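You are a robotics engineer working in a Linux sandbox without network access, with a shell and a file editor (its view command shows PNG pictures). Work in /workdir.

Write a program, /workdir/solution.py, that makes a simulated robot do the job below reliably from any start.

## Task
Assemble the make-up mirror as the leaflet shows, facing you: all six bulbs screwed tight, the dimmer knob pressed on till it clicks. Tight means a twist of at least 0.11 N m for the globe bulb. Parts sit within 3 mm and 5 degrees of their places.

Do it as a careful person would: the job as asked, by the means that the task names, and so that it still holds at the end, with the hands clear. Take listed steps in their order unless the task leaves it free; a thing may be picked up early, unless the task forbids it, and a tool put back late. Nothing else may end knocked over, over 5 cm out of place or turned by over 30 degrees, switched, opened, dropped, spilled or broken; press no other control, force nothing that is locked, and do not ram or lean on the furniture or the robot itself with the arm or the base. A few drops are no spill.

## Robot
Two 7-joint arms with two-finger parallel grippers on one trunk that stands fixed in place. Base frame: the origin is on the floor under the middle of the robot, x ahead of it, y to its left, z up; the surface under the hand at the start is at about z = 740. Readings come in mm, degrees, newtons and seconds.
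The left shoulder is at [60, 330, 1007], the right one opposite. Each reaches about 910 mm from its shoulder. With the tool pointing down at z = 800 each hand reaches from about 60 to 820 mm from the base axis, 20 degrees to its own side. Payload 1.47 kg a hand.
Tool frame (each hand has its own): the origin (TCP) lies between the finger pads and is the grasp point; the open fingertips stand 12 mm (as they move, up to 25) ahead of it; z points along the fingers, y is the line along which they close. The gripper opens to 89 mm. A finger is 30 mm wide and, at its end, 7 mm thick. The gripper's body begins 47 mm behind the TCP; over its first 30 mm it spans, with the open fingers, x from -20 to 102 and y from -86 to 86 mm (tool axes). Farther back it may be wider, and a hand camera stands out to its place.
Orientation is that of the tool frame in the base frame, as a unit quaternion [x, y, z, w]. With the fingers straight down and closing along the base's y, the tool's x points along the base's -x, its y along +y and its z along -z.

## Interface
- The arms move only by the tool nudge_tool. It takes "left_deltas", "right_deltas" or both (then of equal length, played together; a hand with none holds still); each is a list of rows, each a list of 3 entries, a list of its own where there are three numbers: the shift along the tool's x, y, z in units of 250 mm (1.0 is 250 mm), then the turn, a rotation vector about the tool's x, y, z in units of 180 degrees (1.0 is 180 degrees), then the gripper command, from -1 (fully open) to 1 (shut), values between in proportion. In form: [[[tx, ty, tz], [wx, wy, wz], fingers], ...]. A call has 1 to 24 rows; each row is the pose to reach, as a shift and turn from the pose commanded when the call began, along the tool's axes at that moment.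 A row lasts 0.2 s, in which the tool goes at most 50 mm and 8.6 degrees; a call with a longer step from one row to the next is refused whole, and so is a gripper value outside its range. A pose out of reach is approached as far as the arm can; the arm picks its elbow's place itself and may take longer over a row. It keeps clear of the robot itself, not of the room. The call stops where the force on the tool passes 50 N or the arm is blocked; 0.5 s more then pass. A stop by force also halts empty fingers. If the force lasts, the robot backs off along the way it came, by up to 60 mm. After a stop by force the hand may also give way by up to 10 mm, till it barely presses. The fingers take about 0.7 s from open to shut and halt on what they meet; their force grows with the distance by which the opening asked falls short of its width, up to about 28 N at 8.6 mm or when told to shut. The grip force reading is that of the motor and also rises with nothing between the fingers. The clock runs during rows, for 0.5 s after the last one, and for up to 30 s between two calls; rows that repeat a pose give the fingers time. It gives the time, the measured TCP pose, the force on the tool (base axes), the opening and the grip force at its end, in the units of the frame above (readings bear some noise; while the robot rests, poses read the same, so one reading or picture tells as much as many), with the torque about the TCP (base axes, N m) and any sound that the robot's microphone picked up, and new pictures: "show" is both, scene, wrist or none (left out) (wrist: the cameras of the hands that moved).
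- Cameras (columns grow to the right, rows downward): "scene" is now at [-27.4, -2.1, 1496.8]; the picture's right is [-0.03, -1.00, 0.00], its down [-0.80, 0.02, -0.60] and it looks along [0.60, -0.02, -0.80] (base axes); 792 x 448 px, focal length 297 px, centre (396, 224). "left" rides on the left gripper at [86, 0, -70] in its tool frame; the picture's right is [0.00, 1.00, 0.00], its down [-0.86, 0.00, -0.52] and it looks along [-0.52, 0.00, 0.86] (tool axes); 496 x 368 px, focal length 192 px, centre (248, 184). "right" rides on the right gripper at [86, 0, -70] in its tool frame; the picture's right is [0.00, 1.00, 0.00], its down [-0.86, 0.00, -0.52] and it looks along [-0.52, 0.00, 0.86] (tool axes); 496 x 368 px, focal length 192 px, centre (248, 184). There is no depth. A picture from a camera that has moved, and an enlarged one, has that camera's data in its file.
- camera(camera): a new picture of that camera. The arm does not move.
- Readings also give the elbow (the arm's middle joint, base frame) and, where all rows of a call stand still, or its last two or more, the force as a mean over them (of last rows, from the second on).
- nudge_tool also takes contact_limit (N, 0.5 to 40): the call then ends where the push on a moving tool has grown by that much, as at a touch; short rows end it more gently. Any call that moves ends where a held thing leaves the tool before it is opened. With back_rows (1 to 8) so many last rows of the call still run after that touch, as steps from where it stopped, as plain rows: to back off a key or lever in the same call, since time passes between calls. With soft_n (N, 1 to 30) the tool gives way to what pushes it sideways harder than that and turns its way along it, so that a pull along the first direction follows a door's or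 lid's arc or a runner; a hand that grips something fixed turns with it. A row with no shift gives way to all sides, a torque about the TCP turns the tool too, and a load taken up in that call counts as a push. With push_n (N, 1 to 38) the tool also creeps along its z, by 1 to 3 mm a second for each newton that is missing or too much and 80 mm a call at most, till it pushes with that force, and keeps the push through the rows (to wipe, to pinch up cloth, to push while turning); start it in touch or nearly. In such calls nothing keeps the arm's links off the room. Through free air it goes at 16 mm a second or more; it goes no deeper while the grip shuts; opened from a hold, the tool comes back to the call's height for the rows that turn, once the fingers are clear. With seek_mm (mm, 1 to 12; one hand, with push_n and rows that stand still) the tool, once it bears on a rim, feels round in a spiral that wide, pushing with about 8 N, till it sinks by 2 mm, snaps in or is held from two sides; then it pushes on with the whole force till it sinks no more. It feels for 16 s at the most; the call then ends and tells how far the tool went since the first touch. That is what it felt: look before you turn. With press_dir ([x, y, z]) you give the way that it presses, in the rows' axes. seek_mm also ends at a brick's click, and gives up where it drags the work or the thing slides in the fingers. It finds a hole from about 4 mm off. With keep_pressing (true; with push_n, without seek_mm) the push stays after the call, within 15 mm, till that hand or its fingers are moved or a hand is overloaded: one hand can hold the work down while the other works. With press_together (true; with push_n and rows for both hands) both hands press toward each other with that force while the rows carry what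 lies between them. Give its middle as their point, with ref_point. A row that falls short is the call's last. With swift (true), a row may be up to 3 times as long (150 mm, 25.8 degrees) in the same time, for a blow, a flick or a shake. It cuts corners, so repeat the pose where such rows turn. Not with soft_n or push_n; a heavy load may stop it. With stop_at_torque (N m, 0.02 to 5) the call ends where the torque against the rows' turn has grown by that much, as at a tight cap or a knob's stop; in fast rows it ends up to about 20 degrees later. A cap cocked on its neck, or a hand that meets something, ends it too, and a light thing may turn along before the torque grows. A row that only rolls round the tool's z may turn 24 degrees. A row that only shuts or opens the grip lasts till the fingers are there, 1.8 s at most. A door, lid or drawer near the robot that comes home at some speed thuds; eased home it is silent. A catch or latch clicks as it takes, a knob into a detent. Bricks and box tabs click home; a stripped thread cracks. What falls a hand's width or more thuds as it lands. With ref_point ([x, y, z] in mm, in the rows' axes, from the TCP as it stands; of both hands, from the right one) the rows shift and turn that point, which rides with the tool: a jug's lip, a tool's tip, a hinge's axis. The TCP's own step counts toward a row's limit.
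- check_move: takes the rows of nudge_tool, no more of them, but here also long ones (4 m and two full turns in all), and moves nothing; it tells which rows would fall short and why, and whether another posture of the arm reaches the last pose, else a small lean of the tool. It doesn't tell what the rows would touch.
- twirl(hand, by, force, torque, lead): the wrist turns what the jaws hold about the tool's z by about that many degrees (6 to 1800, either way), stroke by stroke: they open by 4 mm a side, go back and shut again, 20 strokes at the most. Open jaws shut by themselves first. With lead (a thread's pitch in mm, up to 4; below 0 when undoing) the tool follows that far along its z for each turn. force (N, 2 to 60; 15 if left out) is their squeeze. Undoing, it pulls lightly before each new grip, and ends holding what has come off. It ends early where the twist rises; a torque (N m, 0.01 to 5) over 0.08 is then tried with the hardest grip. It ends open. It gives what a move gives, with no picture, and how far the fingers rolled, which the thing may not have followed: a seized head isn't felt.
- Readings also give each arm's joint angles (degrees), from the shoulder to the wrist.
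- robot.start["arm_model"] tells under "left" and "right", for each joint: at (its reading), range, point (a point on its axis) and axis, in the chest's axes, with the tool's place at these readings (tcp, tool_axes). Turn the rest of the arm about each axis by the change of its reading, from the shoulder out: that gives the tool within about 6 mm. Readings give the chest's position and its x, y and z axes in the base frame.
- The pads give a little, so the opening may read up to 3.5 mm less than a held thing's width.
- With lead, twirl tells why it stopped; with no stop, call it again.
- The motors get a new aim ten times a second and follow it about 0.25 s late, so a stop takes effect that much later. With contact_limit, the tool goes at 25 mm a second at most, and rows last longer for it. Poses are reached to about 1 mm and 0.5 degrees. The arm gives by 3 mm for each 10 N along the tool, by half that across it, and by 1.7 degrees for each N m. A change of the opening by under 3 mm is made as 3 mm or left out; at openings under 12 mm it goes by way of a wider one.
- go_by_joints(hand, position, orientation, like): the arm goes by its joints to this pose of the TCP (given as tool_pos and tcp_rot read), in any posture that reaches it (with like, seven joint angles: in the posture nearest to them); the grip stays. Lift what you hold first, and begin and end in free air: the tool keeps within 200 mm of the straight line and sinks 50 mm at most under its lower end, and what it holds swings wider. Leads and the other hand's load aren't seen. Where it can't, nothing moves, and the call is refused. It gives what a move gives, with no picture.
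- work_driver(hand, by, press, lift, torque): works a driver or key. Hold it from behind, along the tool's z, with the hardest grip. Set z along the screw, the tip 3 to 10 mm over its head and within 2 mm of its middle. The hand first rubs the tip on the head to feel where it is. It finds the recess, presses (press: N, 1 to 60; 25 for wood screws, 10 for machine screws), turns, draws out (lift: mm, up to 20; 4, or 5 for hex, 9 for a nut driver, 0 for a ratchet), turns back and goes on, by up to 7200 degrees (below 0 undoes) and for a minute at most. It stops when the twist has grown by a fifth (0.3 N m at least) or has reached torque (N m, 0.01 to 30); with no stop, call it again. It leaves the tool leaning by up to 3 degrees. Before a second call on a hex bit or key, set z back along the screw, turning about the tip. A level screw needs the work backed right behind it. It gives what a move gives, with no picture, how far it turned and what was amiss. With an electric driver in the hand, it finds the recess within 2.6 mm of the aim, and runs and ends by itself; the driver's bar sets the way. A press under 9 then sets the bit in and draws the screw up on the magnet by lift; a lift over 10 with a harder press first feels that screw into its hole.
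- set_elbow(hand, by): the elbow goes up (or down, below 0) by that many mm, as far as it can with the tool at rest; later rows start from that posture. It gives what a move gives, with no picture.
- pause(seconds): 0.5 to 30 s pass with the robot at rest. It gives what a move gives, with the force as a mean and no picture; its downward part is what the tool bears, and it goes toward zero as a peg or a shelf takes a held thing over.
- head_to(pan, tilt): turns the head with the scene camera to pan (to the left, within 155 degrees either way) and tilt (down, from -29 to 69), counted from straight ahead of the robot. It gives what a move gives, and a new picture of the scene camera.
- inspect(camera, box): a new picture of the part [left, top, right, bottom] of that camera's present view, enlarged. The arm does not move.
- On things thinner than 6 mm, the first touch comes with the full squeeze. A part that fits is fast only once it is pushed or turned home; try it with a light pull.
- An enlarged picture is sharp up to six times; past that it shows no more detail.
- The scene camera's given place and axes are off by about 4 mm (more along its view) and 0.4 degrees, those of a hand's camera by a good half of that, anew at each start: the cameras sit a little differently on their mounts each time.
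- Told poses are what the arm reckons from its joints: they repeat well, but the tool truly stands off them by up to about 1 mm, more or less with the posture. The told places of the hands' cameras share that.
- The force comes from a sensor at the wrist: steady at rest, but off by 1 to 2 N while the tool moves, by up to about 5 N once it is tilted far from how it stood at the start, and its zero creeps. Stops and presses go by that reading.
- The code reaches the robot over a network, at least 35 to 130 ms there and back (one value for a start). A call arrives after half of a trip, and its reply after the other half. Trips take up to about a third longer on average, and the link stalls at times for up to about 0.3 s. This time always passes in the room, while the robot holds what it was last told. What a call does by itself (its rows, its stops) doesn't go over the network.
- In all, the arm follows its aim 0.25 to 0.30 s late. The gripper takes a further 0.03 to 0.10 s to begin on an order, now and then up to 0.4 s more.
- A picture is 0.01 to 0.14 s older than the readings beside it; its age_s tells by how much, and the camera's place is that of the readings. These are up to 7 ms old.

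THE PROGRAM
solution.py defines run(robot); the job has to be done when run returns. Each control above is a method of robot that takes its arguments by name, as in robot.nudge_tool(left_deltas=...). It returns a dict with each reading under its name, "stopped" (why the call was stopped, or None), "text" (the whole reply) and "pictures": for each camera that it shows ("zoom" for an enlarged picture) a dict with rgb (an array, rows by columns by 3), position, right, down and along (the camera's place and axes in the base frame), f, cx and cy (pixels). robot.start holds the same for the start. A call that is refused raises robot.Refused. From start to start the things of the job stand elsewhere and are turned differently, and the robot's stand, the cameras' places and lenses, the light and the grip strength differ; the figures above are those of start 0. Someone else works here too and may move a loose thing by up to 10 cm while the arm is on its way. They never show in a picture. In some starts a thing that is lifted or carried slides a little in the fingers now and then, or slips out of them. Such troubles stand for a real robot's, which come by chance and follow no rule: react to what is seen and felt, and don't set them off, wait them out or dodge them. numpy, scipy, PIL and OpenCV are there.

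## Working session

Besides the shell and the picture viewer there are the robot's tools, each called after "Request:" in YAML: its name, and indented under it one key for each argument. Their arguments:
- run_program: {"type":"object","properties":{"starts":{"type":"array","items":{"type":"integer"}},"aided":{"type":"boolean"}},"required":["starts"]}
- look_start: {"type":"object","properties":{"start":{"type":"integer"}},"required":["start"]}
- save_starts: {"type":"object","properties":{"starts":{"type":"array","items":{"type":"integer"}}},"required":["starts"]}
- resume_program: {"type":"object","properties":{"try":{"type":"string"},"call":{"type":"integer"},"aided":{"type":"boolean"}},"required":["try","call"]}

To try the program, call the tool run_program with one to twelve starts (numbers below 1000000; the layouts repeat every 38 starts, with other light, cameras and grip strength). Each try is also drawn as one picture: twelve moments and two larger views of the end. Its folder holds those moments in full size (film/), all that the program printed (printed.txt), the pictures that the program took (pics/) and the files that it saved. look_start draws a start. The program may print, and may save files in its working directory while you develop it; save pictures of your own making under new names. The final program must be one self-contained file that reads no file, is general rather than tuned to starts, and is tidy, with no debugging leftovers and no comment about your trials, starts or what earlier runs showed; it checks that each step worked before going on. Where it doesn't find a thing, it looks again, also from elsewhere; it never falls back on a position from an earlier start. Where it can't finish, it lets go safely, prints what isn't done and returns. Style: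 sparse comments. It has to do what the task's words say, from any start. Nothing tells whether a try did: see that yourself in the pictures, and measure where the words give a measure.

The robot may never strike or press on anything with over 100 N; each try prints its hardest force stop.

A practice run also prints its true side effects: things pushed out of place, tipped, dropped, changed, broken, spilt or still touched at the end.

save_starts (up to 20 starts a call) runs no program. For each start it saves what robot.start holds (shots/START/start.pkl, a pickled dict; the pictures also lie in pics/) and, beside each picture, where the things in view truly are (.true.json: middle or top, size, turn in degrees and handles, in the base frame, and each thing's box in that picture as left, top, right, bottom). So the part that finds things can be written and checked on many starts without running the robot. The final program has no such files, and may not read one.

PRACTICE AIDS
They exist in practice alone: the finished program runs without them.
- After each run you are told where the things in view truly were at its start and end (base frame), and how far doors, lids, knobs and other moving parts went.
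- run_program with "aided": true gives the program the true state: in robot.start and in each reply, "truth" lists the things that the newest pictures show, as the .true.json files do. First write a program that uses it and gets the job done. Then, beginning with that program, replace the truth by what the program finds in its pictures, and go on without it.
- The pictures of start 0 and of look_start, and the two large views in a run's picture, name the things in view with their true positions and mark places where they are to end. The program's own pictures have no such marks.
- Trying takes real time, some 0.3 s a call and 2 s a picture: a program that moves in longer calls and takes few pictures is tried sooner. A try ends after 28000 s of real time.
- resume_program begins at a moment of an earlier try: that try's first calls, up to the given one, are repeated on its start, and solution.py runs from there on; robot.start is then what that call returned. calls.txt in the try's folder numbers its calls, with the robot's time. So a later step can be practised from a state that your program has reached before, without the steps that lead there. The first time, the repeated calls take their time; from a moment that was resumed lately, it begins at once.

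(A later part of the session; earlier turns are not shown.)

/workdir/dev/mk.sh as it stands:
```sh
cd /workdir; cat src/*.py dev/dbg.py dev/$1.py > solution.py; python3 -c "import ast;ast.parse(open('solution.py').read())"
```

Request:
run_program:
  starts: [583,592,596,610,612,615,617,620,622,625,628,631]
  aided: true

```text
start 583: the program ran to its end; ended at 195 s after 125 calls; force stops 0; side effects: none; picture: runs/056_start583/film.png
truly, at the start (base frame, mm): mirror foot middle [697.0, -100.0, 767.0], turned -8.0 degrees; mirror frame middle [437.0, -56.0, 789.0], turned -1.0 degrees; ring dish middle [604.0, 277.0, 763.0], turned 19.0 degrees; dimmer knob middle [463.0, -399.0, 757.0], turned 143.0 degrees; globe bulb middle [686.0, 274.0, 756.0], turned 26.0 degrees; globe bulb middle [522.0, 282.0, 764.0], turned -29.0 degrees; globe bulb middle [503.0, 185.0, 764.0], turned -94.0 degrees; globe bulb middle [455.0, -252.0, 759.0], turned 113.0 degrees; globe bulb middle [642.0, -369.0, 764.0], turned 21.0 degrees; globe bulb middle [560.0, -364.0, 764.0], turned 95.0 degrees; black bulb board middle [542.0, -333.0, 750.0], turned -83.0 degrees; frame rest middle [437.0, -60.0, 756.0], turned -91.0 degrees; grey bulb board middle [547.0, 236.0, 750.0], turned -106.0 degrees
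truly, at the end (base frame, mm): mirror foot middle [608.0, -40.0, 767.0], turned -90.0 degrees; mirror frame middle [437.0, -56.0, 789.0], turned -1.0 degrees; ring dish middle [590.0, 21.0, 773.0], turned 12.0 degrees; dimmer knob middle [586.0, -106.0, 770.0], turned -91.0 degrees; globe bulb middle [686.0, 274.0, 756.0], turned 26.0 degrees; globe bulb middle [522.0, 282.0, 764.0], turned -29.0 degrees; globe bulb middle [503.0, 185.0, 764.0], turned -94.0 degrees; globe bulb middle [455.0, -252.0, 759.0], turned 113.0 degrees; globe bulb middle [642.0, -369.0, 764.0], turned 21.0 degrees; globe bulb middle [552.0, -364.0, 764.0], turned 142.0 degrees; frame rest middle [437.0, -60.0, 756.0], turned -91.0 degrees; grey bulb board middle [547.0, 236.0, 750.0], turned -106.0 degrees; bulb mirror leaflet middle [893.0, 211.0, 873.0], turned -81.0 degrees; black bulb board middle [542.0, -333.0, 750.0], turned -83.0 degrees
setbacks 0 fitted 3 tight 0 cpu 49

start 592: the program ran to its end; ended at 190 s after 130 calls; force stops 0; side effects: none; picture: runs/056_start592/film.png
truly, at the start (base frame, mm): mirror foot middle [740.0, -104.0, 767.0], turned -13.0 degrees; mirror frame middle [495.0, -61.0, 789.0], turned 0.0 degrees; ring dish middle [654.0, 246.0, 761.0], turned -154.0 degrees; dimmer knob middle [548.0, -371.0, 757.0], turned -3.0 degrees; globe bulb middle [664.0, 131.0, 764.0], turned -166.0 degrees; globe bulb middle [517.0, 202.0, 764.0], turned 137.0 degrees; globe bulb middle [594.0, 143.0, 764.0], turned 143.0 degrees; globe bulb middle [530.0, -263.0, 764.0], turned 0.0 degrees; globe bulb middle [715.0, -420.0, 760.0], turned -122.0 degrees; globe bulb middle [594.0, -276.0, 764.0], turned 6.0 degrees; grey bulb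 board middle [594.0, 199.0, 750.0], turned -87.0 degrees; frame rest middle [495.0, -65.0, 756.0], turned -90.0 degrees; black bulb board middle [605.0, -335.0, 750.0], turned -90.0 degrees
truly, at the end (base frame, mm): mirror foot middle [665.0, -37.0, 767.0], turned -90.0 degrees; mirror frame middle [495.0, -61.0, 789.0], turned 0.0 degrees; ring dish middle [647.0, 22.0, 773.0], turned -124.0 degrees; dimmer knob middle [644.0, -104.0, 770.0], turned -90.0 degrees; globe bulb middle [664.0, 131.0, 764.0], turned -166.0 degrees; globe bulb middle [517.0, 202.0, 764.0], turned 137.0 degrees; globe bulb middle [594.0, 143.0, 764.0], turned 143.0 degrees; globe bulb middle [530.0, -263.0, 764.0], turned 0.0 degrees; globe bulb middle [715.0, -420.0, 760.0], turned -122.0 degrees; globe bulb middle [594.0, -276.0, 764.0], turned 6.0 degrees; frame rest middle [495.0, -65.0, 756.0], turned -90.0 degrees; grey bulb board middle [594.0, 199.0, 750.0], turned -87.0 degrees; bulb mirror leaflet middle [864.0, 280.0, 873.0], turned -88.0 degrees; black bulb board middle [605.0, -335.0, 750.0], turned -90.0 degrees
setbacks 0 fitted 3 tight 0 cpu 57

start 596: the program ran to its end; ended at 192 s after 118 calls; force stops 0; side effects: none; picture: runs/056_start596/film.png
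truly, at the start (base frame, mm): mirror foot middle [700.0, -106.0, 767.0], turned 83.0 degrees; mirror frame middle [458.0, -71.0, 789.0], turned 3.0 degrees; ring dish middle [559.0, 256.0, 761.0], turned 78.0 degrees; dimmer knob middle [502.0, -288.0, 757.0], turned -168.0 degrees; globe bulb middle [474.0, 221.0, 765.0], turned 96.0 degrees; globe bulb middle [629.0, 344.0, 756.0], turned 72.0 degrees; globe bulb middle [478.0, 271.0, 764.0], turned 11.0 degrees; globe bulb middle [635.0, -271.0, 765.0], turned 58.0 degrees; globe bulb middle [480.0, -343.0, 764.0], turned 28.0 degrees; globe bulb middle [657.0, -362.0, 764.0], turned -9.0 degrees; frame rest middle [458.0, -75.0, 756.0], turned -87.0 degrees; grey bulb board middle [555.0, 205.0, 750.0], turned -90.0 degrees; black bulb board middle [556.0, -335.0, 750.0], turned -89.0 degrees
truly, at the end (base frame, mm): mirror foot middle [626.0, -25.0, 767.0], turned -90.0 degrees; mirror frame middle [458.0, -71.0, 789.0], turned 3.0 degrees; ring dish middle [608.0, 36.0, 773.0], turned 129.0 degrees; dimmer knob middle [604.0, -91.0, 770.0], turned -90.0 degrees; globe bulb middle [474.0, 221.0, 765.0], turned 96.0 degrees; globe bulb middle [629.0, 344.0, 756.0], turned 72.0 degrees; globe bulb middle [478.0, 272.0, 764.0], turned 11.0 degrees; globe bulb middle [635.0, -271.0, 765.0], turned 57.0 degrees; globe bulb middle [480.0, -344.0, 764.0], turned 28.0 degrees; globe bulb middle [657.0, -362.0, 764.0], turned -9.0 degrees; grey bulb board middle [555.0, 205.0, 750.0], turned -90.0 degrees; frame rest middle [458.0, -75.0, 756.0], turned -87.0 degrees; bulb mirror leaflet middle [828.0, 306.0, 873.0], turned -90.0 degrees; black bulb board middle [556.0, -335.0, 750.0], turned -89.0 degrees
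setbacks 0 fitted 3 tight 0 cpu 56

start 610: the program ran to its end; ended at 193 s after 133 calls; force stops 0; side effects: none; picture: runs/056_start610/film.png
truly, at the start (base frame, mm): mirror foot middle [641.0, -9.0, 767.0], turned 14.0 degrees; mirror frame middle [368.0, 46.0, 789.0], turned 5.0 degrees; ring dish middle [535.0, 335.0, 761.0], turned -90.0 degrees; dimmer knob middle [538.0, -273.0, 757.0], turned -145.0 degrees; globe bulb middle [465.0, 341.0, 764.0], turned 78.0 degrees; globe bulb middle [560.0, 469.0, 759.0], turned -52.0 degrees; globe bulb middle [583.0, 318.0, 764.0], turned 148.0 degrees; globe bulb middle [434.0, -280.0, 765.0], turned -130.0 degrees; globe bulb middle [492.0, -192.0, 778.0], turned -88.0 degrees; globe bulb middle [587.0, -206.0, 764.0], turned 102.0 degrees; grey bulb board middle [505.0, 305.0, 750.0], turned -90.0 degrees; frame rest middle [369.0, 42.0, 756.0], turned -85.0 degrees; black bulb board middle [508.0, -222.0, 750.0], turned -88.0 degrees
truly, at the end (base frame, mm): mirror foot middle [542.0, 49.0, 767.0], turned -90.0 degrees; mirror frame middle [368.0, 46.0, 789.0], turned 5.0 degrees; ring dish middle [525.0, 109.0, 773.0], turned -139.0 degrees; dimmer knob middle [521.0, -17.0, 770.0], turned -91.0 degrees; globe bulb middle [465.0, 341.0, 764.0], turned 78.0 degrees; globe bulb middle [560.0, 469.0, 759.0], turned -52.0 degrees; globe bulb middle [583.0, 318.0, 764.0], turned 148.0 degrees; globe bulb middle [434.0, -280.0, 765.0], turned -130.0 degrees; globe bulb middle [492.0, -192.0, 778.0], turned -88.0 degrees; globe bulb middle [579.0, -207.0, 764.0], turned 150.0 degrees; frame rest middle [369.0, 42.0, 756.0], turned -85.0 degrees; grey bulb board middle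 [505.0, 305.0, 750.0], turned -90.0 degrees; black bulb board middle [508.0, -222.0, 750.0], turned -88.0 degrees; bulb mirror leaflet middle [832.0, 373.0, 873.0], turned -86.0 degrees
setbacks 0 fitted 3 tight 0 cpu 54

start 612: the program ran to its end; ended at 183 s after 122 calls; force stops 0; side effects: none; picture: runs/056_start612/film.png
truly, at the start (base frame, mm): mirror foot middle [700.0, -38.0, 767.0], turned -88.0 degrees; mirror frame middle [495.0, 39.0, 789.0], turned 0.0 degrees; ring dish middle [561.0, 352.0, 761.0], turned -58.0 degrees; dimmer knob middle [491.0, -308.0, 757.0], turned -144.0 degrees; globe bulb middle [403.0, 212.0, 756.0], turned 54.0 degrees; globe bulb middle [756.0, 204.0, 756.0], turned 25.0 degrees; globe bulb middle [657.0, 373.0, 764.0], turned 32.0 degrees; globe bulb middle [550.0, -184.0, 769.0], turned -127.0 degrees; globe bulb middle [567.0, -278.0, 764.0], turned 83.0 degrees; globe bulb middle [664.0, -267.0, 764.0], turned 84.0 degrees; black bulb board middle [582.0, -248.0, 750.0], turned -88.0 degrees; frame rest middle [495.0, 35.0, 756.0], turned -90.0 degrees; grey bulb board middle [605.0, 305.0, 750.0], turned -90.0 degrees
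truly, at the end (base frame, mm): mirror foot middle [666.0, 12.0, 767.0], turned -90.0 degrees; mirror frame middle [495.0, 39.0, 789.0], turned 0.0 degrees; ring dish middle [649.0, 72.0, 773.0], turned -94.0 degrees; dimmer knob middle [644.0, -54.0, 770.0], turned -89.0 degrees; globe bulb middle [403.0, 212.0, 756.0], turned 54.0 degrees; globe bulb middle [756.0, 204.0, 756.0], turned 25.0 degrees; globe bulb middle [656.0, 373.0, 764.0], turned 37.0 degrees; globe bulb middle [544.0, -184.0, 765.0], turned -159.0 degrees; globe bulb middle [558.0, -276.0, 764.0], turned 131.0 degrees; globe bulb middle [656.0, -266.0, 764.0], turned 132.0 degrees; frame rest middle [495.0, 35.0, 756.0], turned -90.0 degrees; grey bulb board middle [605.0, 305.0, 750.0], turned -90.0 degrees; black bulb board middle [582.0, -248.0, 750.0], turned -88.0 degrees; bulb mirror leaflet middle [932.0, 367.0, 873.0], turned -80.0 degrees
setbacks 0 fitted 3 tight 0 cpu 49

start 615: the program ran to its end; ended at 188 s after 124 calls; force stops 0; side effects: none; picture: runs/056_start615/film.png
truly, at the start (base frame, mm): mirror foot middle [643.0, -3.0, 767.0], turned -106.0 degrees; mirror frame middle [428.0, 37.0, 789.0], turned 0.0 degrees; ring dish middle [557.0, 328.0, 761.0], turned 112.0 degrees; dimmer knob middle [492.0, -282.0, 757.0], turned -154.0 degrees; globe bulb middle [466.0, 347.0, 764.0], turned 68.0 degrees; globe bulb middle [354.0, 216.0, 756.0], turned 55.0 degrees; globe bulb middle [628.0, 248.0, 764.0], turned 52.0 degrees; globe bulb middle [425.0, -259.0, 761.0], turned -176.0 degrees; globe bulb middle [630.0, -266.0, 764.0], turned -42.0 degrees; globe bulb middle [546.0, -271.0, 764.0], turned -129.0 degrees; grey bulb board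 middle [555.0, 306.0, 750.0], turned -94.0 degrees; black bulb board middle [543.0, -227.0, 750.0], turned -86.0 degrees; frame rest middle [428.0, 33.0, 756.0], turned -90.0 degrees; bulb mirror leaflet middle [855.0, 337.0, 873.0], turned -91.0 degrees
truly, at the end (base frame, mm): mirror foot middle [597.0, 21.0, 767.0], turned -89.0 degrees; mirror frame middle [428.0, 37.0, 789.0], turned 0.0 degrees; ring dish middle [579.0, 80.0, 773.0], turned 83.0 degrees; dimmer knob middle [576.0, -45.0, 770.0], turned -89.0 degrees; globe bulb middle [466.0, 347.0, 764.0], turned 68.0 degrees; globe bulb middle [354.0, 216.0, 756.0], turned 55.0 degrees; globe bulb middle [628.0, 248.0, 764.0], turned 52.0 degrees; globe bulb middle [425.0, -259.0, 761.0], turned -176.0 degrees; globe bulb middle [630.0, -266.0, 764.0], turned -42.0 degrees; globe bulb middle [546.0, -271.0, 764.0], turned -129.0 degrees; frame rest middle [428.0, 33.0, 756.0], turned -90.0 degrees; grey bulb board middle [555.0, 306.0, 750.0], turned -94.0 degrees; black bulb board middle [543.0, -227.0, 750.0], turned -86.0 degrees; bulb mirror leaflet middle [855.0, 337.0, 873.0], turned -91.0 degrees
setbacks 0 fitted 3 tight 0 cpu 57

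start 617: the program ran to its end; ended at 168 s after 121 calls; force stops 0; side effects: none; picture: runs/056_start617/film.png
truly, at the start (base frame, mm): mirror foot middle [684.0, -149.0, 767.0], turned -88.0 degrees; mirror frame middle [462.0, -114.0, 789.0], turned 7.0 degrees; ring dish middle [585.0, 202.0, 761.0], turned -96.0 degrees; dimmer knob middle [639.0, -379.0, 757.0], turned 1.0 degrees; globe bulb middle [474.0, 154.0, 778.0], turned -96.0 degrees; globe bulb middle [476.0, 239.0, 765.0], turned 162.0 degrees; globe bulb middle [728.0, 224.0, 756.0], turned -107.0 degrees; globe bulb middle [524.0, -340.0, 764.0], turned 55.0 degrees; globe bulb middle [628.0, -455.0, 765.0], turned -43.0 degrees; globe bulb middle [482.0, -416.0, 764.0], turned 73.0 degrees; black bulb board middle [548.0, -396.0, 750.0], turned -91.0 degrees; frame rest middle [462.0, -118.0, 756.0], turned -83.0 degrees; grey bulb board middle [551.0, 176.0, 750.0], turned -96.0 degrees; pyjama shorts middle [706.0, -616.0, 774.0], its own corners (two of the hem, then the upper outer ends) [[716.0, -571.0, 741.0], [587.0, -580.0, 741.0], [588.0, -684.0, 745.0], [736.0, -710.0, 742.0]], the middle of its top edge [630.0, -637.0, 741.0], 18% lying open
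truly, at the end (base frame, mm): mirror foot middle [632.0, -62.0, 767.0], turned -90.0 degrees; mirror frame middle [462.0, -114.0, 789.0], turned 7.0 degrees; ring dish middle [613.0, -2.0, 773.0], turned -106.0 degrees; dimmer knob middle [609.0, -128.0, 770.0], turned -90.0 degrees; globe bulb middle [474.0, 154.0, 778.0], turned -96.0 degrees; globe bulb middle [476.0, 239.0, 765.0], turned 162.0 degrees; globe bulb middle [728.0, 224.0, 756.0], turned -107.0 degrees; globe bulb middle [524.0, -340.0, 764.0], turned 55.0 degrees; globe bulb middle [628.0, -455.0, 765.0], turned -43.0 degrees; globe bulb middle [482.0, -416.0, 764.0], turned 73.0 degrees; frame rest middle [462.0, -118.0, 756.0], turned -83.0 degrees; grey bulb board middle [551.0, 176.0, 750.0], turned -96.0 degrees; bulb mirror leaflet middle [841.0, 223.0, 873.0], turned -85.0 degrees; black bulb board middle [548.0, -396.0, 750.0], turned -91.0 degrees
setbacks 0 fitted 3 tight 0 cpu 49

start 620: the program ran to its end; ended at 235 s after 161 calls; force stops 0; side effects: none; picture: runs/056_start620/film.png
truly, at the start (base frame, mm): mirror foot middle [736.0, -102.0, 767.0], turned -92.0 degrees; mirror frame middle [526.0, -103.0, 789.0], turned -3.0 degrees; ring dish middle [686.0, 197.0, 761.0], turned -93.0 degrees; dimmer knob middle [602.0, -380.0, 757.0], turned -87.0 degrees; globe bulb middle [534.0, 170.0, 760.0], turned -129.0 degrees; globe bulb middle [766.0, 220.0, 764.0], turned -12.0 degrees; globe bulb middle [678.0, 116.0, 764.0], turned 28.0 degrees; globe bulb middle [762.0, -434.0, 764.0], turned -11.0 degrees; globe bulb middle [690.0, -235.0, 756.0], turned -56.0 degrees; globe bulb middle [614.0, -427.0, 764.0], turned 170.0 degrees; grey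 bulb board middle [655.0, 169.0, 750.0], turned -93.0 degrees; frame rest middle [525.0, -107.0, 756.0], turned -93.0 degrees
truly, at the end (base frame, mm): mirror foot middle [695.0, -113.0, 767.0], turned -91.0 degrees; mirror frame middle [526.0, -103.0, 789.0], turned -3.0 degrees; ring dish middle [678.0, -53.0, 773.0], turned -164.0 degrees; dimmer knob middle [673.0, -179.0, 770.0], turned -91.0 degrees; globe bulb middle [534.0, 170.0, 760.0], turned -129.0 degrees; globe bulb middle [765.0, 217.0, 764.0], turned -34.0 degrees; globe bulb middle [678.0, 116.0, 764.0], turned 28.0 degrees; globe bulb middle [762.0, -438.0, 764.0], turned -35.0 degrees; globe bulb middle [691.0, -364.0, 778.0], turned -59.0 degrees; globe bulb middle [615.0, -418.0, 764.0], turned 120.0 degrees; frame rest middle [525.0, -107.0, 756.0], turned -93.0 degrees; grey bulb board middle [655.0, 169.0, 750.0], turned -93.0 degrees; bulb mirror leaflet middle [928.0, 187.0, 873.0], turned -95.0 degrees; black bulb board middle [650.0, -398.0, 750.0], turned -84.0 degrees
setbacks 0 fitted 3 tight 0 cpu 59

start 622: the program ran to its end; ended at 189 s after 131 calls; force stops 0; side effects: none; picture: runs/056_start622/film.png
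truly, at the start (base frame, mm): mirror foot middle [692.0, -83.0, 767.0], turned -169.0 degrees; mirror frame middle [437.0, -79.0, 789.0], turned 1.0 degrees; ring dish middle [637.0, 256.0, 761.0], turned 91.0 degrees; dimmer knob middle [588.0, -393.0, 757.0], turned -60.0 degrees; globe bulb middle [383.0, 87.0, 756.0], turned 81.0 degrees; globe bulb middle [489.0, 253.0, 764.0], turned 58.0 degrees; globe bulb middle [661.0, 155.0, 764.0], turned -72.0 degrees; globe bulb middle [453.0, -303.0, 769.0], turned -78.0 degrees; globe bulb middle [430.0, -429.0, 766.0], turned -42.0 degrees; globe bulb middle [636.0, -295.0, 767.0], turned -27.0 degrees; frame rest middle [437.0, -83.0, 756.0], turned -89.0 degrees; black bulb board middle [555.0, -335.0, 750.0], turned -90.0 degrees; grey bulb board middle [555.0, 205.0, 750.0], turned -90.0 degrees
truly, at the end (base frame, mm): mirror foot middle [608.0, -59.0, 767.0], turned -90.0 degrees; mirror frame middle [436.0, -80.0, 789.0], turned 1.0 degrees; ring dish middle [591.0, 2.0, 773.0], turned 140.0 degrees; dimmer knob middle [585.0, -124.0, 770.0], turned -91.0 degrees; globe bulb middle [383.0, 87.0, 756.0], turned 81.0 degrees; globe bulb middle [489.0, 253.0, 764.0], turned 58.0 degrees; globe bulb middle [661.0, 155.0, 764.0], turned -72.0 degrees; globe bulb middle [453.0, -303.0, 769.0], turned -78.0 degrees; globe bulb middle [430.0, -429.0, 766.0], turned -42.0 degrees; globe bulb middle [636.0, -295.0, 767.0], turned -27.0 degrees; frame rest middle [435.0, -84.0, 756.0], turned -89.0 degrees; grey bulb board middle [555.0, 205.0, 750.0], turned -90.0 degrees; black bulb board middle [555.0, -335.0, 750.0], turned -90.0 degrees; bulb mirror leaflet middle [864.0, 265.0, 873.0], turned -85.0 degrees
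setbacks 0 fitted 3 tight 0 cpu 47

start 625: the program ran to its end; ended at 195 s after 128 calls; force stops 0; side effects: none; picture: runs/056_start625/film.png
truly, at the start (base frame, mm): mirror foot middle [572.0, -136.0, 767.0], turned -25.0 degrees; mirror frame middle [335.0, -65.0, 789.0], turned -2.0 degrees; ring dish middle [509.0, 246.0, 761.0], turned 115.0 degrees; dimmer knob middle [434.0, -394.0, 757.0], turned 7.0 degrees; globe bulb middle [434.0, 244.0, 764.0], turned -95.0 degrees; globe bulb middle [440.0, 175.0, 778.0], turned -90.0 degrees; globe bulb middle [624.0, 230.0, 759.0], turned -123.0 degrees; globe bulb middle [380.0, -362.0, 764.0], turned 60.0 degrees; globe bulb middle [406.0, -314.0, 764.0], turned 49.0 degrees; globe bulb middle [543.0, -326.0, 764.0], turned 19.0 degrees; frame rest middle [335.0, -69.0, 756.0], turned -92.0 degrees; black bulb board middle [453.0, -341.0, 750.0], turned -97.0 degrees; grey bulb board middle [455.0, 205.0, 750.0], turned -90.0 degrees
truly, at the end (base frame, mm): mirror foot middle [505.0, -38.0, 767.0], turned -90.0 degrees; mirror frame middle [335.0, -65.0, 789.0], turned -2.0 degrees; ring dish middle [487.0, 22.0, 773.0], turned 65.0 degrees; dimmer knob middle [483.0, -104.0, 770.0], turned -89.0 degrees; globe bulb middle [442.0, 242.0, 764.0], turned -48.0 degrees; globe bulb middle [440.0, 175.0, 778.0], turned -90.0 degrees; globe bulb middle [624.0, 230.0, 759.0], turned -123.0 degrees; globe bulb middle [380.0, -362.0, 764.0], turned 60.0 degrees; globe bulb middle [406.0, -314.0, 764.0], turned 49.0 degrees; globe bulb middle [543.0, -325.0, 764.0], turned 20.0 degrees; frame rest middle [335.0, -69.0, 756.0], turned -92.0 degrees; grey bulb board middle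 [455.0, 205.0, 750.0], turned -90.0 degrees; bulb mirror leaflet middle [795.0, 229.0, 873.0], turned -102.0 degrees; black bulb board middle [453.0, -341.0, 750.0], turned -97.0 degrees
setbacks 0 fitted 3 tight 0 cpu 49

start 628: the program ran to its end; ended at 192 s after 120 calls; force stops 0; side effects: none; picture: runs/056_start628/film.png
truly, at the start (base frame, mm): mirror foot middle [670.0, -138.0, 767.0], turned 54.0 degrees; mirror frame middle [418.0, -107.0, 789.0], turned 2.0 degrees; ring dish middle [486.0, 191.0, 761.0], turned 95.0 degrees; dimmer knob middle [560.0, -389.0, 757.0], turned -156.0 degrees; globe bulb middle [713.0, 214.0, 759.0], turned -2.0 degrees; globe bulb middle [540.0, 125.0, 778.0], turned -90.0 degrees; globe bulb middle [611.0, 194.0, 764.0], turned -75.0 degrees; globe bulb middle [499.0, -419.0, 764.0], turned 108.0 degrees; globe bulb middle [506.0, -357.0, 768.0], turned 151.0 degrees; globe bulb middle [627.0, -380.0, 767.0], turned 30.0 degrees; black bulb board middle [555.0, -385.0, 750.0], turned -90.0 degrees; frame rest middle [418.0, -111.0, 756.0], turned -88.0 degrees; grey bulb board middle [555.0, 155.0, 750.0], turned -90.0 degrees; pyjama shorts middle [706.0, -616.0, 774.0], its own corners (two of the hem, then the upper outer ends) [[716.0, -571.0, 741.0], [587.0, -580.0, 741.0], [588.0, -684.0, 745.0], [736.0, -710.0, 742.0]], the middle of its top edge [630.0, -637.0, 741.0], 18% lying open
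truly, at the end (base frame, mm): mirror foot middle [587.0, -85.0, 767.0], turned -90.0 degrees; mirror frame middle [418.0, -107.0, 789.0], turned 2.0 degrees; ring dish middle [569.0, -25.0, 773.0], turned 25.0 degrees; dimmer knob middle [565.0, -151.0, 770.0], turned -90.0 degrees; globe bulb middle [713.0, 214.0, 759.0], turned -2.0 degrees; globe bulb middle [540.0, 125.0, 778.0], turned -90.0 degrees; globe bulb middle [619.0, 196.0, 764.0], turned -28.0 degrees; globe bulb middle [499.0, -419.0, 764.0], turned 108.0 degrees; globe bulb middle [506.0, -357.0, 768.0], turned 152.0 degrees; globe bulb middle [627.0, -380.0, 767.0], turned 30.0 degrees; frame rest middle [418.0, -111.0, 756.0], turned -88.0 degrees; grey bulb board middle [555.0, 155.0, 750.0], turned -90.0 degrees; black bulb board middle [555.0, -385.0, 750.0], turned -90.0 degrees; bulb mirror leaflet middle [830.0, 263.0, 873.0], turned -89.0 degrees
setbacks 0 fitted 3 tight 0 cpu 56

start 631: the program ran to its end; ended at 208 s after 142 calls; force stops 0; side effects: none; picture: runs/056_start631/film.png
truly, at the start (base frame, mm): mirror foot middle [617.0, 15.0, 767.0], turned 179.0 degrees; mirror frame middle [367.0, 46.0, 789.0], turned -4.0 degrees; ring dish middle [531.0, 347.0, 761.0], turned -59.0 degrees; dimmer knob middle [578.0, -273.0, 757.0], turned -101.0 degrees; globe bulb middle [473.0, 406.0, 759.0], turned 68.0 degrees; globe bulb middle [716.0, 337.0, 759.0], turned 171.0 degrees; globe bulb middle [564.0, 253.0, 764.0], turned 125.0 degrees; globe bulb middle [466.0, -197.0, 764.0], turned 48.0 degrees; globe bulb middle [446.0, -313.0, 764.0], turned -6.0 degrees; globe bulb middle [496.0, -110.0, 756.0], turned -13.0 degrees; grey bulb board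 middle [505.0, 305.0, 750.0], turned -90.0 degrees; frame rest middle [366.0, 42.0, 756.0], turned -94.0 degrees; black bulb board middle [503.0, -262.0, 750.0], turned -80.0 degrees; bulb mirror leaflet middle [832.0, 343.0, 873.0], turned -105.0 degrees
truly, at the end (base frame, mm): mirror foot middle [540.0, 16.0, 767.0], turned -90.0 degrees; mirror frame middle [367.0, 46.0, 789.0], turned -4.0 degrees; ring dish middle [523.0, 75.0, 773.0], turned -109.0 degrees; dimmer knob middle [517.0, -50.0, 770.0], turned -89.0 degrees; globe bulb middle [473.0, 406.0, 759.0], turned 68.0 degrees; globe bulb middle [716.0, 337.0, 759.0], turned 171.0 degrees; globe bulb middle [564.0, 253.0, 764.0], turned 125.0 degrees; globe bulb middle [466.0, -197.0, 764.0], turned 48.0 degrees; globe bulb middle [446.0, -313.0, 764.0], turned -6.0 degrees; globe bulb middle [425.0, -246.0, 778.0], turned 4.0 degrees; frame rest middle [366.0, 42.0, 756.0], turned -94.0 degrees; grey bulb board middle [505.0, 305.0, 750.0], turned -90.0 degrees; black bulb board middle [503.0, -262.0, 750.0], turned -80.0 degrees; bulb mirror leaflet middle [832.0, 343.0, 873.0], turned -105.0 degrees
setbacks 0 fitted 3 tight 0 cpu 55
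```

```bash
cd /workdir && cat /tmp/sims.txt; rm -rf dev/src_run056; cp -r src dev/src_run056; sh dev/mk.sh e16
```

```text
1 [ 275. -118.] foot [595. -98.] t=1005 cpu=67 rF34 rK lD rB| rB| rB| lB| lB| lB| rB k5:135 rB k3:300 rB k1:300 lB k4:135 lB k2:300 lB k0:300 lean lean OK
```

Request:
run_program:
  starts: [648,650,653,655,658,659,660,663,666,668,669,672]
  aided: true

```text
start 648: the program ran to its end; ended at 1143 s after 694 calls; force stops 0; side effects: none; picture: runs/057_start648/film.png
truly, at the start (base frame, mm): mirror foot middle [641.0, -9.0, 767.0], turned 14.0 degrees; mirror frame middle [368.0, 46.0, 789.0], turned 5.0 degrees; ring dish middle [535.0, 335.0, 761.0], turned -90.0 degrees; dimmer knob middle [538.0, -272.0, 757.0], turned -145.0 degrees; globe bulb middle [465.0, 342.0, 764.0], turned 78.0 degrees; globe bulb middle [559.0, 470.0, 759.0], turned -52.0 degrees; globe bulb middle [583.0, 318.0, 764.0], turned 148.0 degrees; globe bulb middle [434.0, -280.0, 765.0], turned -130.0 degrees; globe bulb middle [492.0, -192.0, 778.0], turned -88.0 degrees; globe bulb middle [587.0, -205.0, 764.0], turned 102.0 degrees; frame rest middle [369.0, 42.0, 756.0], turned -85.0 degrees; black bulb board middle [508.0, -221.0, 750.0], turned -88.0 degrees; grey bulb board middle [505.0, 305.0, 750.0], turned -90.0 degrees
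truly, at the end (base frame, mm): mirror foot middle [546.0, 9.0, 767.0], turned -90.0 degrees; mirror frame middle [568.0, 9.0, 913.0], turned -90.0 degrees; ring dish middle [529.0, 69.0, 773.0], turned -139.0 degrees; dimmer knob middle [524.0, -57.0, 770.0], turned -92.0 degrees; globe bulb middle [534.0, 84.0, 854.0], turned -90.0 degrees; globe bulb middle [534.0, 84.0, 1034.0], turned 90.0 degrees; globe bulb middle [534.0, 84.0, 944.0], turned -90.0 degrees; globe bulb middle [534.0, -64.0, 854.0], turned 90.0 degrees; globe bulb middle [534.0, -64.0, 944.0], turned -90.0 degrees; globe bulb middle [534.0, -64.0, 1034.0], turned 90.0 degrees; grey bulb board middle [504.0, 307.0, 750.0], turned -90.0 degrees; black bulb board middle [508.0, -221.0, 750.0], turned -88.0 degrees
setbacks 0 fitted 10 tight 6 cpu 204

start 650: the program ran to its end; ended at 1154 s after 723 calls; force stops 0; side effects: none; picture: runs/057_start650/film.png
truly, at the start (base frame, mm): mirror foot middle [700.0, -38.0, 767.0], turned -88.0 degrees; mirror frame middle [495.0, 39.0, 789.0], turned 0.0 degrees; ring dish middle [561.0, 352.0, 761.0], turned -58.0 degrees; dimmer knob middle [491.0, -308.0, 757.0], turned -144.0 degrees; globe bulb middle [403.0, 212.0, 756.0], turned 54.0 degrees; globe bulb middle [756.0, 204.0, 756.0], turned 25.0 degrees; globe bulb middle [657.0, 373.0, 764.0], turned 32.0 degrees; globe bulb middle [550.0, -184.0, 769.0], turned -127.0 degrees; globe bulb middle [567.0, -278.0, 764.0], turned 83.0 degrees; globe bulb middle [664.0, -267.0, 764.0], turned 84.0 degrees; grey bulb board middle [605.0, 305.0, 750.0], turned -90.0 degrees; frame rest middle [495.0, 35.0, 756.0], turned -90.0 degrees
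truly, at the end (base frame, mm): mirror foot middle [665.0, 5.0, 767.0], turned -90.0 degrees; mirror frame middle [686.0, 5.0, 913.0], turned -90.0 degrees; ring dish middle [647.0, 65.0, 773.0], turned -68.0 degrees; dimmer knob middle [643.0, -61.0, 770.0], turned -89.0 degrees; globe bulb middle [652.0, 79.0, 1034.0], turned -90.0 degrees; globe bulb middle [653.0, 79.0, 854.0], turned 90.0 degrees; globe bulb middle [652.0, 79.0, 944.0], turned 90.0 degrees; globe bulb middle [652.0, -69.0, 854.0], turned 90.0 degrees; globe bulb middle [652.0, -69.0, 1034.0], turned -90.0 degrees; globe bulb middle [652.0, -69.0, 944.0], turned 90.0 degrees
setbacks 0 fitted 10 tight 6 cpu 217

start 653: the program ran to its end; ended at 1179 s after 744 calls; force stops 0; side effects: none; picture: runs/057_start653/film.png
truly, at the start (base frame, mm): mirror foot middle [643.0, -3.0, 767.0], turned -106.0 degrees; mirror frame middle [428.0, 37.0, 789.0], turned 0.0 degrees; ring dish middle [557.0, 328.0, 761.0], turned 112.0 degrees; dimmer knob middle [492.0, -282.0, 757.0], turned -154.0 degrees; globe bulb middle [466.0, 347.0, 764.0], turned 68.0 degrees; globe bulb middle [354.0, 216.0, 756.0], turned 55.0 degrees; globe bulb middle [627.0, 248.0, 764.0], turned 52.0 degrees; globe bulb middle [425.0, -259.0, 761.0], turned -176.0 degrees; globe bulb middle [630.0, -265.0, 764.0], turned -42.0 degrees; globe bulb middle [547.0, -271.0, 764.0], turned -129.0 degrees; frame rest middle [428.0, 33.0, 756.0], turned -90.0 degrees; black bulb board middle [543.0, -227.0, 750.0], turned -86.0 degrees
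truly, at the end (base frame, mm): mirror foot middle [598.0, 5.0, 767.0], turned -90.0 degrees; mirror frame middle [620.0, 5.0, 913.0], turned -90.0 degrees; ring dish middle [581.0, 65.0, 773.0], turned 82.0 degrees; dimmer knob middle [576.0, -60.0, 770.0], turned -90.0 degrees; globe bulb middle [587.0, 79.0, 854.0], turned -91.0 degrees; globe bulb middle [587.0, 79.0, 944.0], turned 90.0 degrees; globe bulb middle [587.0, 79.0, 1034.0], turned -90.0 degrees; globe bulb middle [585.0, -69.0, 1034.0], turned 90.0 degrees; globe bulb middle [585.0, -69.0, 944.0], turned 89.0 degrees; globe bulb middle [585.0, -69.0, 854.0], turned -90.0 degrees; grey bulb board middle [555.0, 308.0, 750.0], turned -94.0 degrees; black bulb board middle [543.0, -227.0, 750.0], turned -86.0 degrees
setbacks 0 fitted 10 tight 6 cpu 228

start 655: the program ran to its end; ended at 1112 s after 694 calls; force stops 0; side effects: none; picture: runs/057_start655/film.png
truly, at the start (base frame, mm): mirror foot middle [684.0, -149.0, 767.0], turned -88.0 degrees; mirror frame middle [462.0, -114.0, 789.0], turned 7.0 degrees; ring dish middle [585.0, 202.0, 761.0], turned -96.0 degrees; dimmer knob middle [639.0, -379.0, 757.0], turned 1.0 degrees; globe bulb middle [474.0, 154.0, 778.0], turned -96.0 degrees; globe bulb middle [476.0, 239.0, 765.0], turned 162.0 degrees; globe bulb middle [728.0, 224.0, 756.0], turned -107.0 degrees; globe bulb middle [524.0, -340.0, 764.0], turned 55.0 degrees; globe bulb middle [628.0, -455.0, 765.0], turned -43.0 degrees; globe bulb middle [482.0, -416.0, 764.0], turned 73.0 degrees; frame rest middle [462.0, -118.0, 756.0], turned -83.0 degrees; black bulb board middle [548.0, -396.0, 750.0], turned -91.0 degrees; grey bulb board middle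 [551.0, 176.0, 750.0], turned -96.0 degrees
truly, at the end (base frame, mm): mirror foot middle [633.0, -56.0, 767.0], turned -91.0 degrees; mirror frame middle [654.0, -57.0, 913.0], turned -91.0 degrees; ring dish middle [617.0, 5.0, 773.0], turned -148.0 degrees; dimmer knob middle [609.0, -121.0, 770.0], turned -92.0 degrees; globe bulb middle [622.0, 18.0, 854.0], turned 89.0 degrees; globe bulb middle [622.0, 18.0, 1034.0], turned -91.0 degrees; globe bulb middle [622.0, 18.0, 944.0], turned -91.0 degrees; globe bulb middle [619.0, -130.0, 944.0], turned 89.0 degrees; globe bulb middle [619.0, -130.0, 1034.0], turned 92.0 degrees; globe bulb middle [619.0, -130.0, 854.0], turned -91.0 degrees; black bulb board middle [548.0, -397.0, 750.0], turned -90.0 degrees
setbacks 0 fitted 10 tight 6 cpu 192

start 658: the program ran to its end; ended at 1172 s after 743 calls; force stops 0; side effects: none; picture: runs/057_start658/film.png
truly, at the start (base frame, mm): mirror foot middle [736.0, -102.0, 767.0], turned -92.0 degrees; mirror frame middle [526.0, -103.0, 789.0], turned -3.0 degrees; ring dish middle [686.0, 197.0, 761.0], turned -93.0 degrees; dimmer knob middle [602.0, -380.0, 757.0], turned -87.0 degrees; globe bulb middle [534.0, 170.0, 760.0], turned -129.0 degrees; globe bulb middle [766.0, 220.0, 764.0], turned -12.0 degrees; globe bulb middle [678.0, 116.0, 764.0], turned 28.0 degrees; globe bulb middle [762.0, -434.0, 764.0], turned -11.0 degrees; globe bulb middle [690.0, -235.0, 756.0], turned -56.0 degrees; globe bulb middle [614.0, -427.0, 764.0], turned 170.0 degrees; frame rest middle [525.0, -107.0, 756.0], turned -93.0 degrees; grey bulb board middle [655.0, 169.0, 750.0], turned -93.0 degrees
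truly, at the end (base frame, mm): mirror foot middle [694.0, -95.0, 767.0], turned -90.0 degrees; mirror frame middle [716.0, -95.0, 913.0], turned -90.0 degrees; ring dish middle [677.0, -35.0, 773.0], turned -143.0 degrees; dimmer knob middle [672.0, -161.0, 770.0], turned -91.0 degrees; globe bulb middle [682.0, -21.0, 944.0], turned 90.0 degrees; globe bulb middle [682.0, -21.0, 1034.0], turned -90.0 degrees; globe bulb middle [683.0, -21.0, 854.0], turned -90.0 degrees; globe bulb middle [682.0, -169.0, 854.0], turned 90.0 degrees; globe bulb middle [682.0, -169.0, 1034.0], turned -90.0 degrees; globe bulb middle [682.0, -169.0, 944.0], turned -90.0 degrees
setbacks 0 fitted 10 tight 6 cpu 202

start 659: the program ran to its end; ended at 1159 s after 707 calls; force stops 0; side effects: none; picture: runs/057_start659/film.png
truly, at the start (base frame, mm): mirror foot middle [697.0, -100.0, 767.0], turned -8.0 degrees; mirror frame middle [437.0, -56.0, 789.0], turned -1.0 degrees; ring dish middle [604.0, 277.0, 763.0], turned 19.0 degrees; dimmer knob middle [463.0, -399.0, 757.0], turned 143.0 degrees; globe bulb middle [686.0, 274.0, 756.0], turned 26.0 degrees; globe bulb middle [522.0, 282.0, 764.0], turned -29.0 degrees; globe bulb middle [503.0, 185.0, 764.0], turned -94.0 degrees; globe bulb middle [455.0, -252.0, 759.0], turned 113.0 degrees; globe bulb middle [642.0, -369.0, 764.0], turned 21.0 degrees; globe bulb middle [560.0, -364.0, 764.0], turned 95.0 degrees; frame rest middle [437.0, -60.0, 756.0], turned -91.0 degrees; black bulb board middle [542.0, -333.0, 750.0], turned -83.0 degrees; grey bulb board middle [547.0, 236.0, 750.0], turned -106.0 degrees
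truly, at the end (base frame, mm): mirror foot middle [607.0, -44.0, 767.0], turned -90.0 degrees; mirror frame middle [628.0, -44.0, 913.0], turned -90.0 degrees; ring dish middle [588.0, 16.0, 773.0], turned 10.0 degrees; dimmer knob middle [585.0, -110.0, 770.0], turned -90.0 degrees; globe bulb middle [594.0, 30.0, 854.0], turned -90.0 degrees; globe bulb middle [594.0, 30.0, 1034.0], turned -90.0 degrees; globe bulb middle [594.0, 30.0, 944.0], turned 90.0 degrees; globe bulb middle [594.0, -118.0, 944.0], turned 90.0 degrees; globe bulb middle [594.0, -118.0, 1034.0], turned -90.0 degrees; globe bulb middle [594.0, -118.0, 854.0], turned -90.0 degrees; black bulb board middle [541.0, -333.0, 750.0], turned -83.0 degrees; grey bulb board middle [546.0, 235.0, 750.0], turned -106.0 degrees
Setback: a bulb does not stay in its holder.
setbacks 1 fitted 10 tight 6 cpu 212

start 660: the program ran to its end; ended at 1246 s after 788 calls; force stops 0; side effects: none; picture: runs/057_start660/film.png
truly, at the start (base frame, mm): mirror foot middle [692.0, -83.0, 767.0], turned -169.0 degrees; mirror frame middle [437.0, -79.0, 789.0], turned 1.0 degrees; ring dish middle [637.0, 256.0, 761.0], turned 91.0 degrees; dimmer knob middle [588.0, -393.0, 757.0], turned -60.0 degrees; globe bulb middle [383.0, 87.0, 756.0], turned 81.0 degrees; globe bulb middle [489.0, 253.0, 764.0], turned 58.0 degrees; globe bulb middle [661.0, 155.0, 764.0], turned -72.0 degrees; globe bulb middle [453.0, -303.0, 769.0], turned -78.0 degrees; globe bulb middle [430.0, -429.0, 766.0], turned -42.0 degrees; globe bulb middle [636.0, -295.0, 767.0], turned -27.0 degrees; grey bulb board middle [555.0, 205.0, 750.0], turned -90.0 degrees; frame rest middle [437.0, -83.0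, 756.0], turned -89.0 degrees; black bulb board middle [555.0, -335.0, 750.0], turned -90.0 degrees
truly, at the end (base frame, mm): mirror foot middle [606.0, -37.0, 767.0], turned -90.0 degrees; mirror frame middle [627.0, -36.0, 913.0], turned -90.0 degrees; ring dish middle [587.0, 23.0, 773.0], turned 60.0 degrees; dimmer knob middle [584.0, -103.0, 770.0], turned -89.0 degrees; globe bulb middle [594.0, 38.0, 1034.0], turned 90.0 degrees; globe bulb middle [594.0, 38.0, 944.0], turned 90.0 degrees; globe bulb middle [594.0, 38.0, 854.0], turned 90.0 degrees; globe bulb middle [594.0, -110.0, 854.0], turned 90.0 degrees; globe bulb middle [594.0, -110.0, 944.0], turned 90.0 degrees; globe bulb middle [593.0, -110.0, 1034.0], turned -90.0 degrees; black bulb board middle [557.0, -334.0, 750.0], turned -90.0 degrees
setbacks 0 fitted 10 tight 6 cpu 228

start 663: the program ran to its end; ended at 1084 s after 696 calls; force stops 0; side effects: none; picture: runs/057_start663/film.png
truly, at the start (base frame, mm): mirror foot middle [572.0, -136.0, 767.0], turned -25.0 degrees; mirror frame middle [335.0, -65.0, 789.0], turned -2.0 degrees; ring dish middle [509.0, 246.0, 761.0], turned 115.0 degrees; dimmer knob middle [434.0, -394.0, 757.0], turned 7.0 degrees; globe bulb middle [434.0, 244.0, 764.0], turned -95.0 degrees; globe bulb middle [440.0, 175.0, 778.0], turned -90.0 degrees; globe bulb middle [624.0, 230.0, 759.0], turned -123.0 degrees; globe bulb middle [380.0, -362.0, 764.0], turned 60.0 degrees; globe bulb middle [406.0, -314.0, 764.0], turned 49.0 degrees; globe bulb middle [543.0, -326.0, 764.0], turned 19.0 degrees; grey bulb board middle [455.0, 205.0, 750.0], turned -90.0 degrees; black bulb board middle [453.0, -341.0, 750.0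], turned -97.0 degrees; frame rest middle [335.0, -69.0, 756.0], turned -92.0 degrees; bulb mirror leaflet middle [795.0, 229.0, 873.0], turned -102.0 degrees
truly, at the end (base frame, mm): mirror foot middle [506.0, -51.0, 767.0], turned -90.0 degrees; mirror frame middle [528.0, -51.0, 913.0], turned -90.0 degrees; ring dish middle [489.0, 9.0, 773.0], turned 83.0 degrees; dimmer knob middle [484.0, -117.0, 770.0], turned -90.0 degrees; globe bulb middle [494.0, 23.0, 1034.0], turned 89.0 degrees; globe bulb middle [495.0, 23.0, 944.0], turned -90.0 degrees; globe bulb middle [495.0, 23.0, 854.0], turned -90.0 degrees; globe bulb middle [493.0, -125.0, 944.0], turned -90.0 degrees; globe bulb middle [493.0, -125.0, 854.0], turned -90.0 degrees; globe bulb middle [493.0, -125.0, 1034.0], turned 90.0 degrees; black bulb board middle [452.0, -341.0, 750.0], turned -97.0 degrees; grey bulb board middle [455.0, 205.0, 750.0], turned -90.0 degrees
setbacks 0 fitted 10 tight 6 cpu 201

start 666: the program ran to its end; ended at 1091 s after 686 calls; force stops 0; side effects: none; picture: runs/057_start666/film.png
truly, at the start (base frame, mm): mirror foot middle [670.0, -138.0, 767.0], turned 54.0 degrees; mirror frame middle [418.0, -107.0, 789.0], turned 2.0 degrees; ring dish middle [486.0, 191.0, 761.0], turned 95.0 degrees; dimmer knob middle [560.0, -389.0, 757.0], turned -156.0 degrees; globe bulb middle [713.0, 214.0, 759.0], turned -2.0 degrees; globe bulb middle [540.0, 125.0, 778.0], turned -90.0 degrees; globe bulb middle [611.0, 194.0, 764.0], turned -75.0 degrees; globe bulb middle [499.0, -419.0, 764.0], turned 108.0 degrees; globe bulb middle [506.0, -357.0, 768.0], turned 151.0 degrees; globe bulb middle [627.0, -380.0, 767.0], turned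 30.0 degrees; grey bulb board middle [555.0, 155.0, 750.0], turned -90.0 degrees; frame rest middle [418.0, -111.0, 756.0], turned -88.0 degrees; bulb mirror leaflet middle [830.0, 263.0, 873.0], turned -89.0 degrees; black bulb board middle [555.0, -385.0, 750.0], turned -90.0 degrees
truly, at the end (base frame, mm): mirror foot middle [587.0, -84.0, 767.0], turned -90.0 degrees; mirror frame middle [609.0, -84.0, 913.0], turned -90.0 degrees; ring dish middle [569.0, -25.0, 773.0], turned 65.0 degrees; dimmer knob middle [565.0, -150.0, 770.0], turned -90.0 degrees; globe bulb middle [575.0, -10.0, 1034.0], turned -90.0 degrees; globe bulb middle [575.0, -10.0, 944.0], turned -90.0 degrees; globe bulb middle [575.0, -10.0, 854.0], turned 90.0 degrees; globe bulb middle [575.0, -158.0, 944.0], turned 90.0 degrees; globe bulb middle [575.0, -158.0, 854.0], turned -90.0 degrees; globe bulb middle [575.0, -158.0, 1034.0], turned 91.0 degrees; black bulb board middle [554.0, -385.0, 750.0], turned -90.0 degrees
setbacks 0 fitted 10 tight 6 cpu 196

start 668: the program ran to its end; ended at 1202 s after 735 calls; force stops 0; side effects: none; picture: runs/057_start668/film.png
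truly, at the start (base frame, mm): mirror foot middle [740.0, -104.0, 767.0], turned -13.0 degrees; mirror frame middle [495.0, -61.0, 789.0], turned 0.0 degrees; ring dish middle [654.0, 246.0, 761.0], turned -154.0 degrees; dimmer knob middle [548.0, -371.0, 757.0], turned -3.0 degrees; globe bulb middle [664.0, 131.0, 764.0], turned -166.0 degrees; globe bulb middle [517.0, 202.0, 764.0], turned 137.0 degrees; globe bulb middle [594.0, 143.0, 764.0], turned 143.0 degrees; globe bulb middle [530.0, -263.0, 764.0], turned 0.0 degrees; globe bulb middle [715.0, -420.0, 760.0], turned -122.0 degrees; globe bulb middle [594.0, -276.0, 764.0], turned 6.0 degrees; frame rest middle [495.0, -65.0, 756.0], turned -90.0 degrees; grey bulb board middle [594.0, 199.0, 750.0], turned -87.0 degrees; black bulb board middle [605.0, -335.0, 750.0], turned -90.0 degrees
truly, at the end (base frame, mm): mirror foot middle [665.0, -42.0, 767.0], turned -90.0 degrees; mirror frame middle [686.0, -42.0, 913.0], turned -90.0 degrees; ring dish middle [647.0, 18.0, 773.0], turned -105.0 degrees; dimmer knob middle [642.0, -108.0, 770.0], turned -91.0 degrees; globe bulb middle [653.0, 32.0, 1034.0], turned 90.0 degrees; globe bulb middle [653.0, 32.0, 854.0], turned 90.0 degrees; globe bulb middle [653.0, 32.0, 944.0], turned -90.0 degrees; globe bulb middle [652.0, -116.0, 854.0], turned -90.0 degrees; globe bulb middle [652.0, -116.0, 944.0], turned -90.0 degrees; globe bulb middle [652.0, -116.0, 1034.0], turned 90.0 degrees
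setbacks 0 fitted 10 tight 6 cpu 205

start 669: the program ran to its end; ended at 1336 s after 843 calls; force stops 0; side effects: none; picture: runs/057_start669/film.png
truly, at the start (base frame, mm): mirror foot middle [617.0, 15.0, 767.0], turned 179.0 degrees; mirror frame middle [367.0, 46.0, 789.0], turned -4.0 degrees; ring dish middle [531.0, 347.0, 761.0], turned -59.0 degrees; dimmer knob middle [578.0, -273.0, 757.0], turned -101.0 degrees; globe bulb middle [473.0, 406.0, 759.0], turned 68.0 degrees; globe bulb middle [716.0, 337.0, 759.0], turned 171.0 degrees; globe bulb middle [564.0, 253.0, 764.0], turned 125.0 degrees; globe bulb middle [466.0, -197.0, 764.0], turned 48.0 degrees; globe bulb middle [446.0, -313.0, 764.0], turned -6.0 degrees; globe bulb middle [496.0, -110.0, 756.0], turned -13.0 degrees; frame rest middle [366.0, 42.0, 756.0], turned -94.0 degrees; grey bulb board middle [505.0, 305.0, 750.0], turned -90.0 degrees; black bulb board middle [503.0, -262.0, 750.0], turned -80.0 degrees
truly, at the end (base frame, mm): mirror foot middle [538.0, 16.0, 767.0], turned -90.0 degrees; mirror frame middle [559.0, 16.0, 913.0], turned -90.0 degrees; ring dish middle [520.0, 76.0, 773.0], turned -162.0 degrees; dimmer knob middle [516.0, -50.0, 770.0], turned -92.0 degrees; globe bulb middle [526.0, 90.0, 944.0], turned -90.0 degrees; globe bulb middle [526.0, 90.0, 854.0], turned 90.0 degrees; globe bulb middle [526.0, 90.0, 1034.0], turned -90.0 degrees; globe bulb middle [525.0, -58.0, 944.0], turned 90.0 degrees; globe bulb middle [525.0, -58.0, 854.0], turned 90.0 degrees; globe bulb middle [525.0, -58.0, 1034.0], turned 90.0 degrees; grey bulb board middle [504.0, 303.0, 750.0], turned -90.0 degrees; black bulb board middle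 [504.0, -261.0, 750.0], turned -80.0 degrees
Setback: the fingers missed the dish.
Setback: a bulb does not go into its holder.
Setback: the left arm finds no way there.
setbacks 3 fitted 10 tight 6 cpu 263

start 672: the program ran to its end; ended at 1160 s after 709 calls; force stops 0; side effects: none; picture: runs/057_start672/film.png
truly, at the start (base frame, mm): mirror foot middle [700.0, -106.0, 767.0], turned 83.0 degrees; mirror frame middle [458.0, -71.0, 789.0], turned 3.0 degrees; ring dish middle [559.0, 256.0, 761.0], turned 78.0 degrees; dimmer knob middle [502.0, -288.0, 757.0], turned -168.0 degrees; globe bulb middle [474.0, 221.0, 765.0], turned 96.0 degrees; globe bulb middle [629.0, 344.0, 756.0], turned 72.0 degrees; globe bulb middle [478.0, 271.0, 764.0], turned 11.0 degrees; globe bulb middle [635.0, -271.0, 765.0], turned 58.0 degrees; globe bulb middle [480.0, -343.0, 764.0], turned 28.0 degrees; globe bulb middle [657.0, -362.0, 764.0], turned -9.0 degrees; frame rest middle [458.0, -75.0, 756.0], turned -87.0 degrees; grey bulb board middle [555.0, 205.0, 750.0], turned -90.0 degrees; black bulb board middle [556.0, -335.0, 750.0], turned -89.0 degrees
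truly, at the end (base frame, mm): mirror foot middle [627.0, -22.0, 767.0], turned -90.0 degrees; mirror frame middle [649.0, -22.0, 913.0], turned -90.0 degrees; ring dish middle [610.0, 38.0, 773.0], turned 48.0 degrees; dimmer knob middle [605.0, -88.0, 770.0], turned -91.0 degrees; globe bulb middle [615.0, 52.0, 944.0], turned 90.0 degrees; globe bulb middle [615.0, 52.0, 854.0], turned -90.0 degrees; globe bulb middle [615.0, 52.0, 1034.0], turned 90.0 degrees; globe bulb middle [614.0, -96.0, 854.0], turned 90.0 degrees; globe bulb middle [614.0, -96.0, 944.0], turned 90.0 degrees; globe bulb middle [614.0, -96.0, 1034.0], turned -90.0 degrees; black bulb board middle [556.0, -334.0, 750.0], turned -90.0 degrees
setbacks 0 fitted 10 tight 6 cpu 206
```

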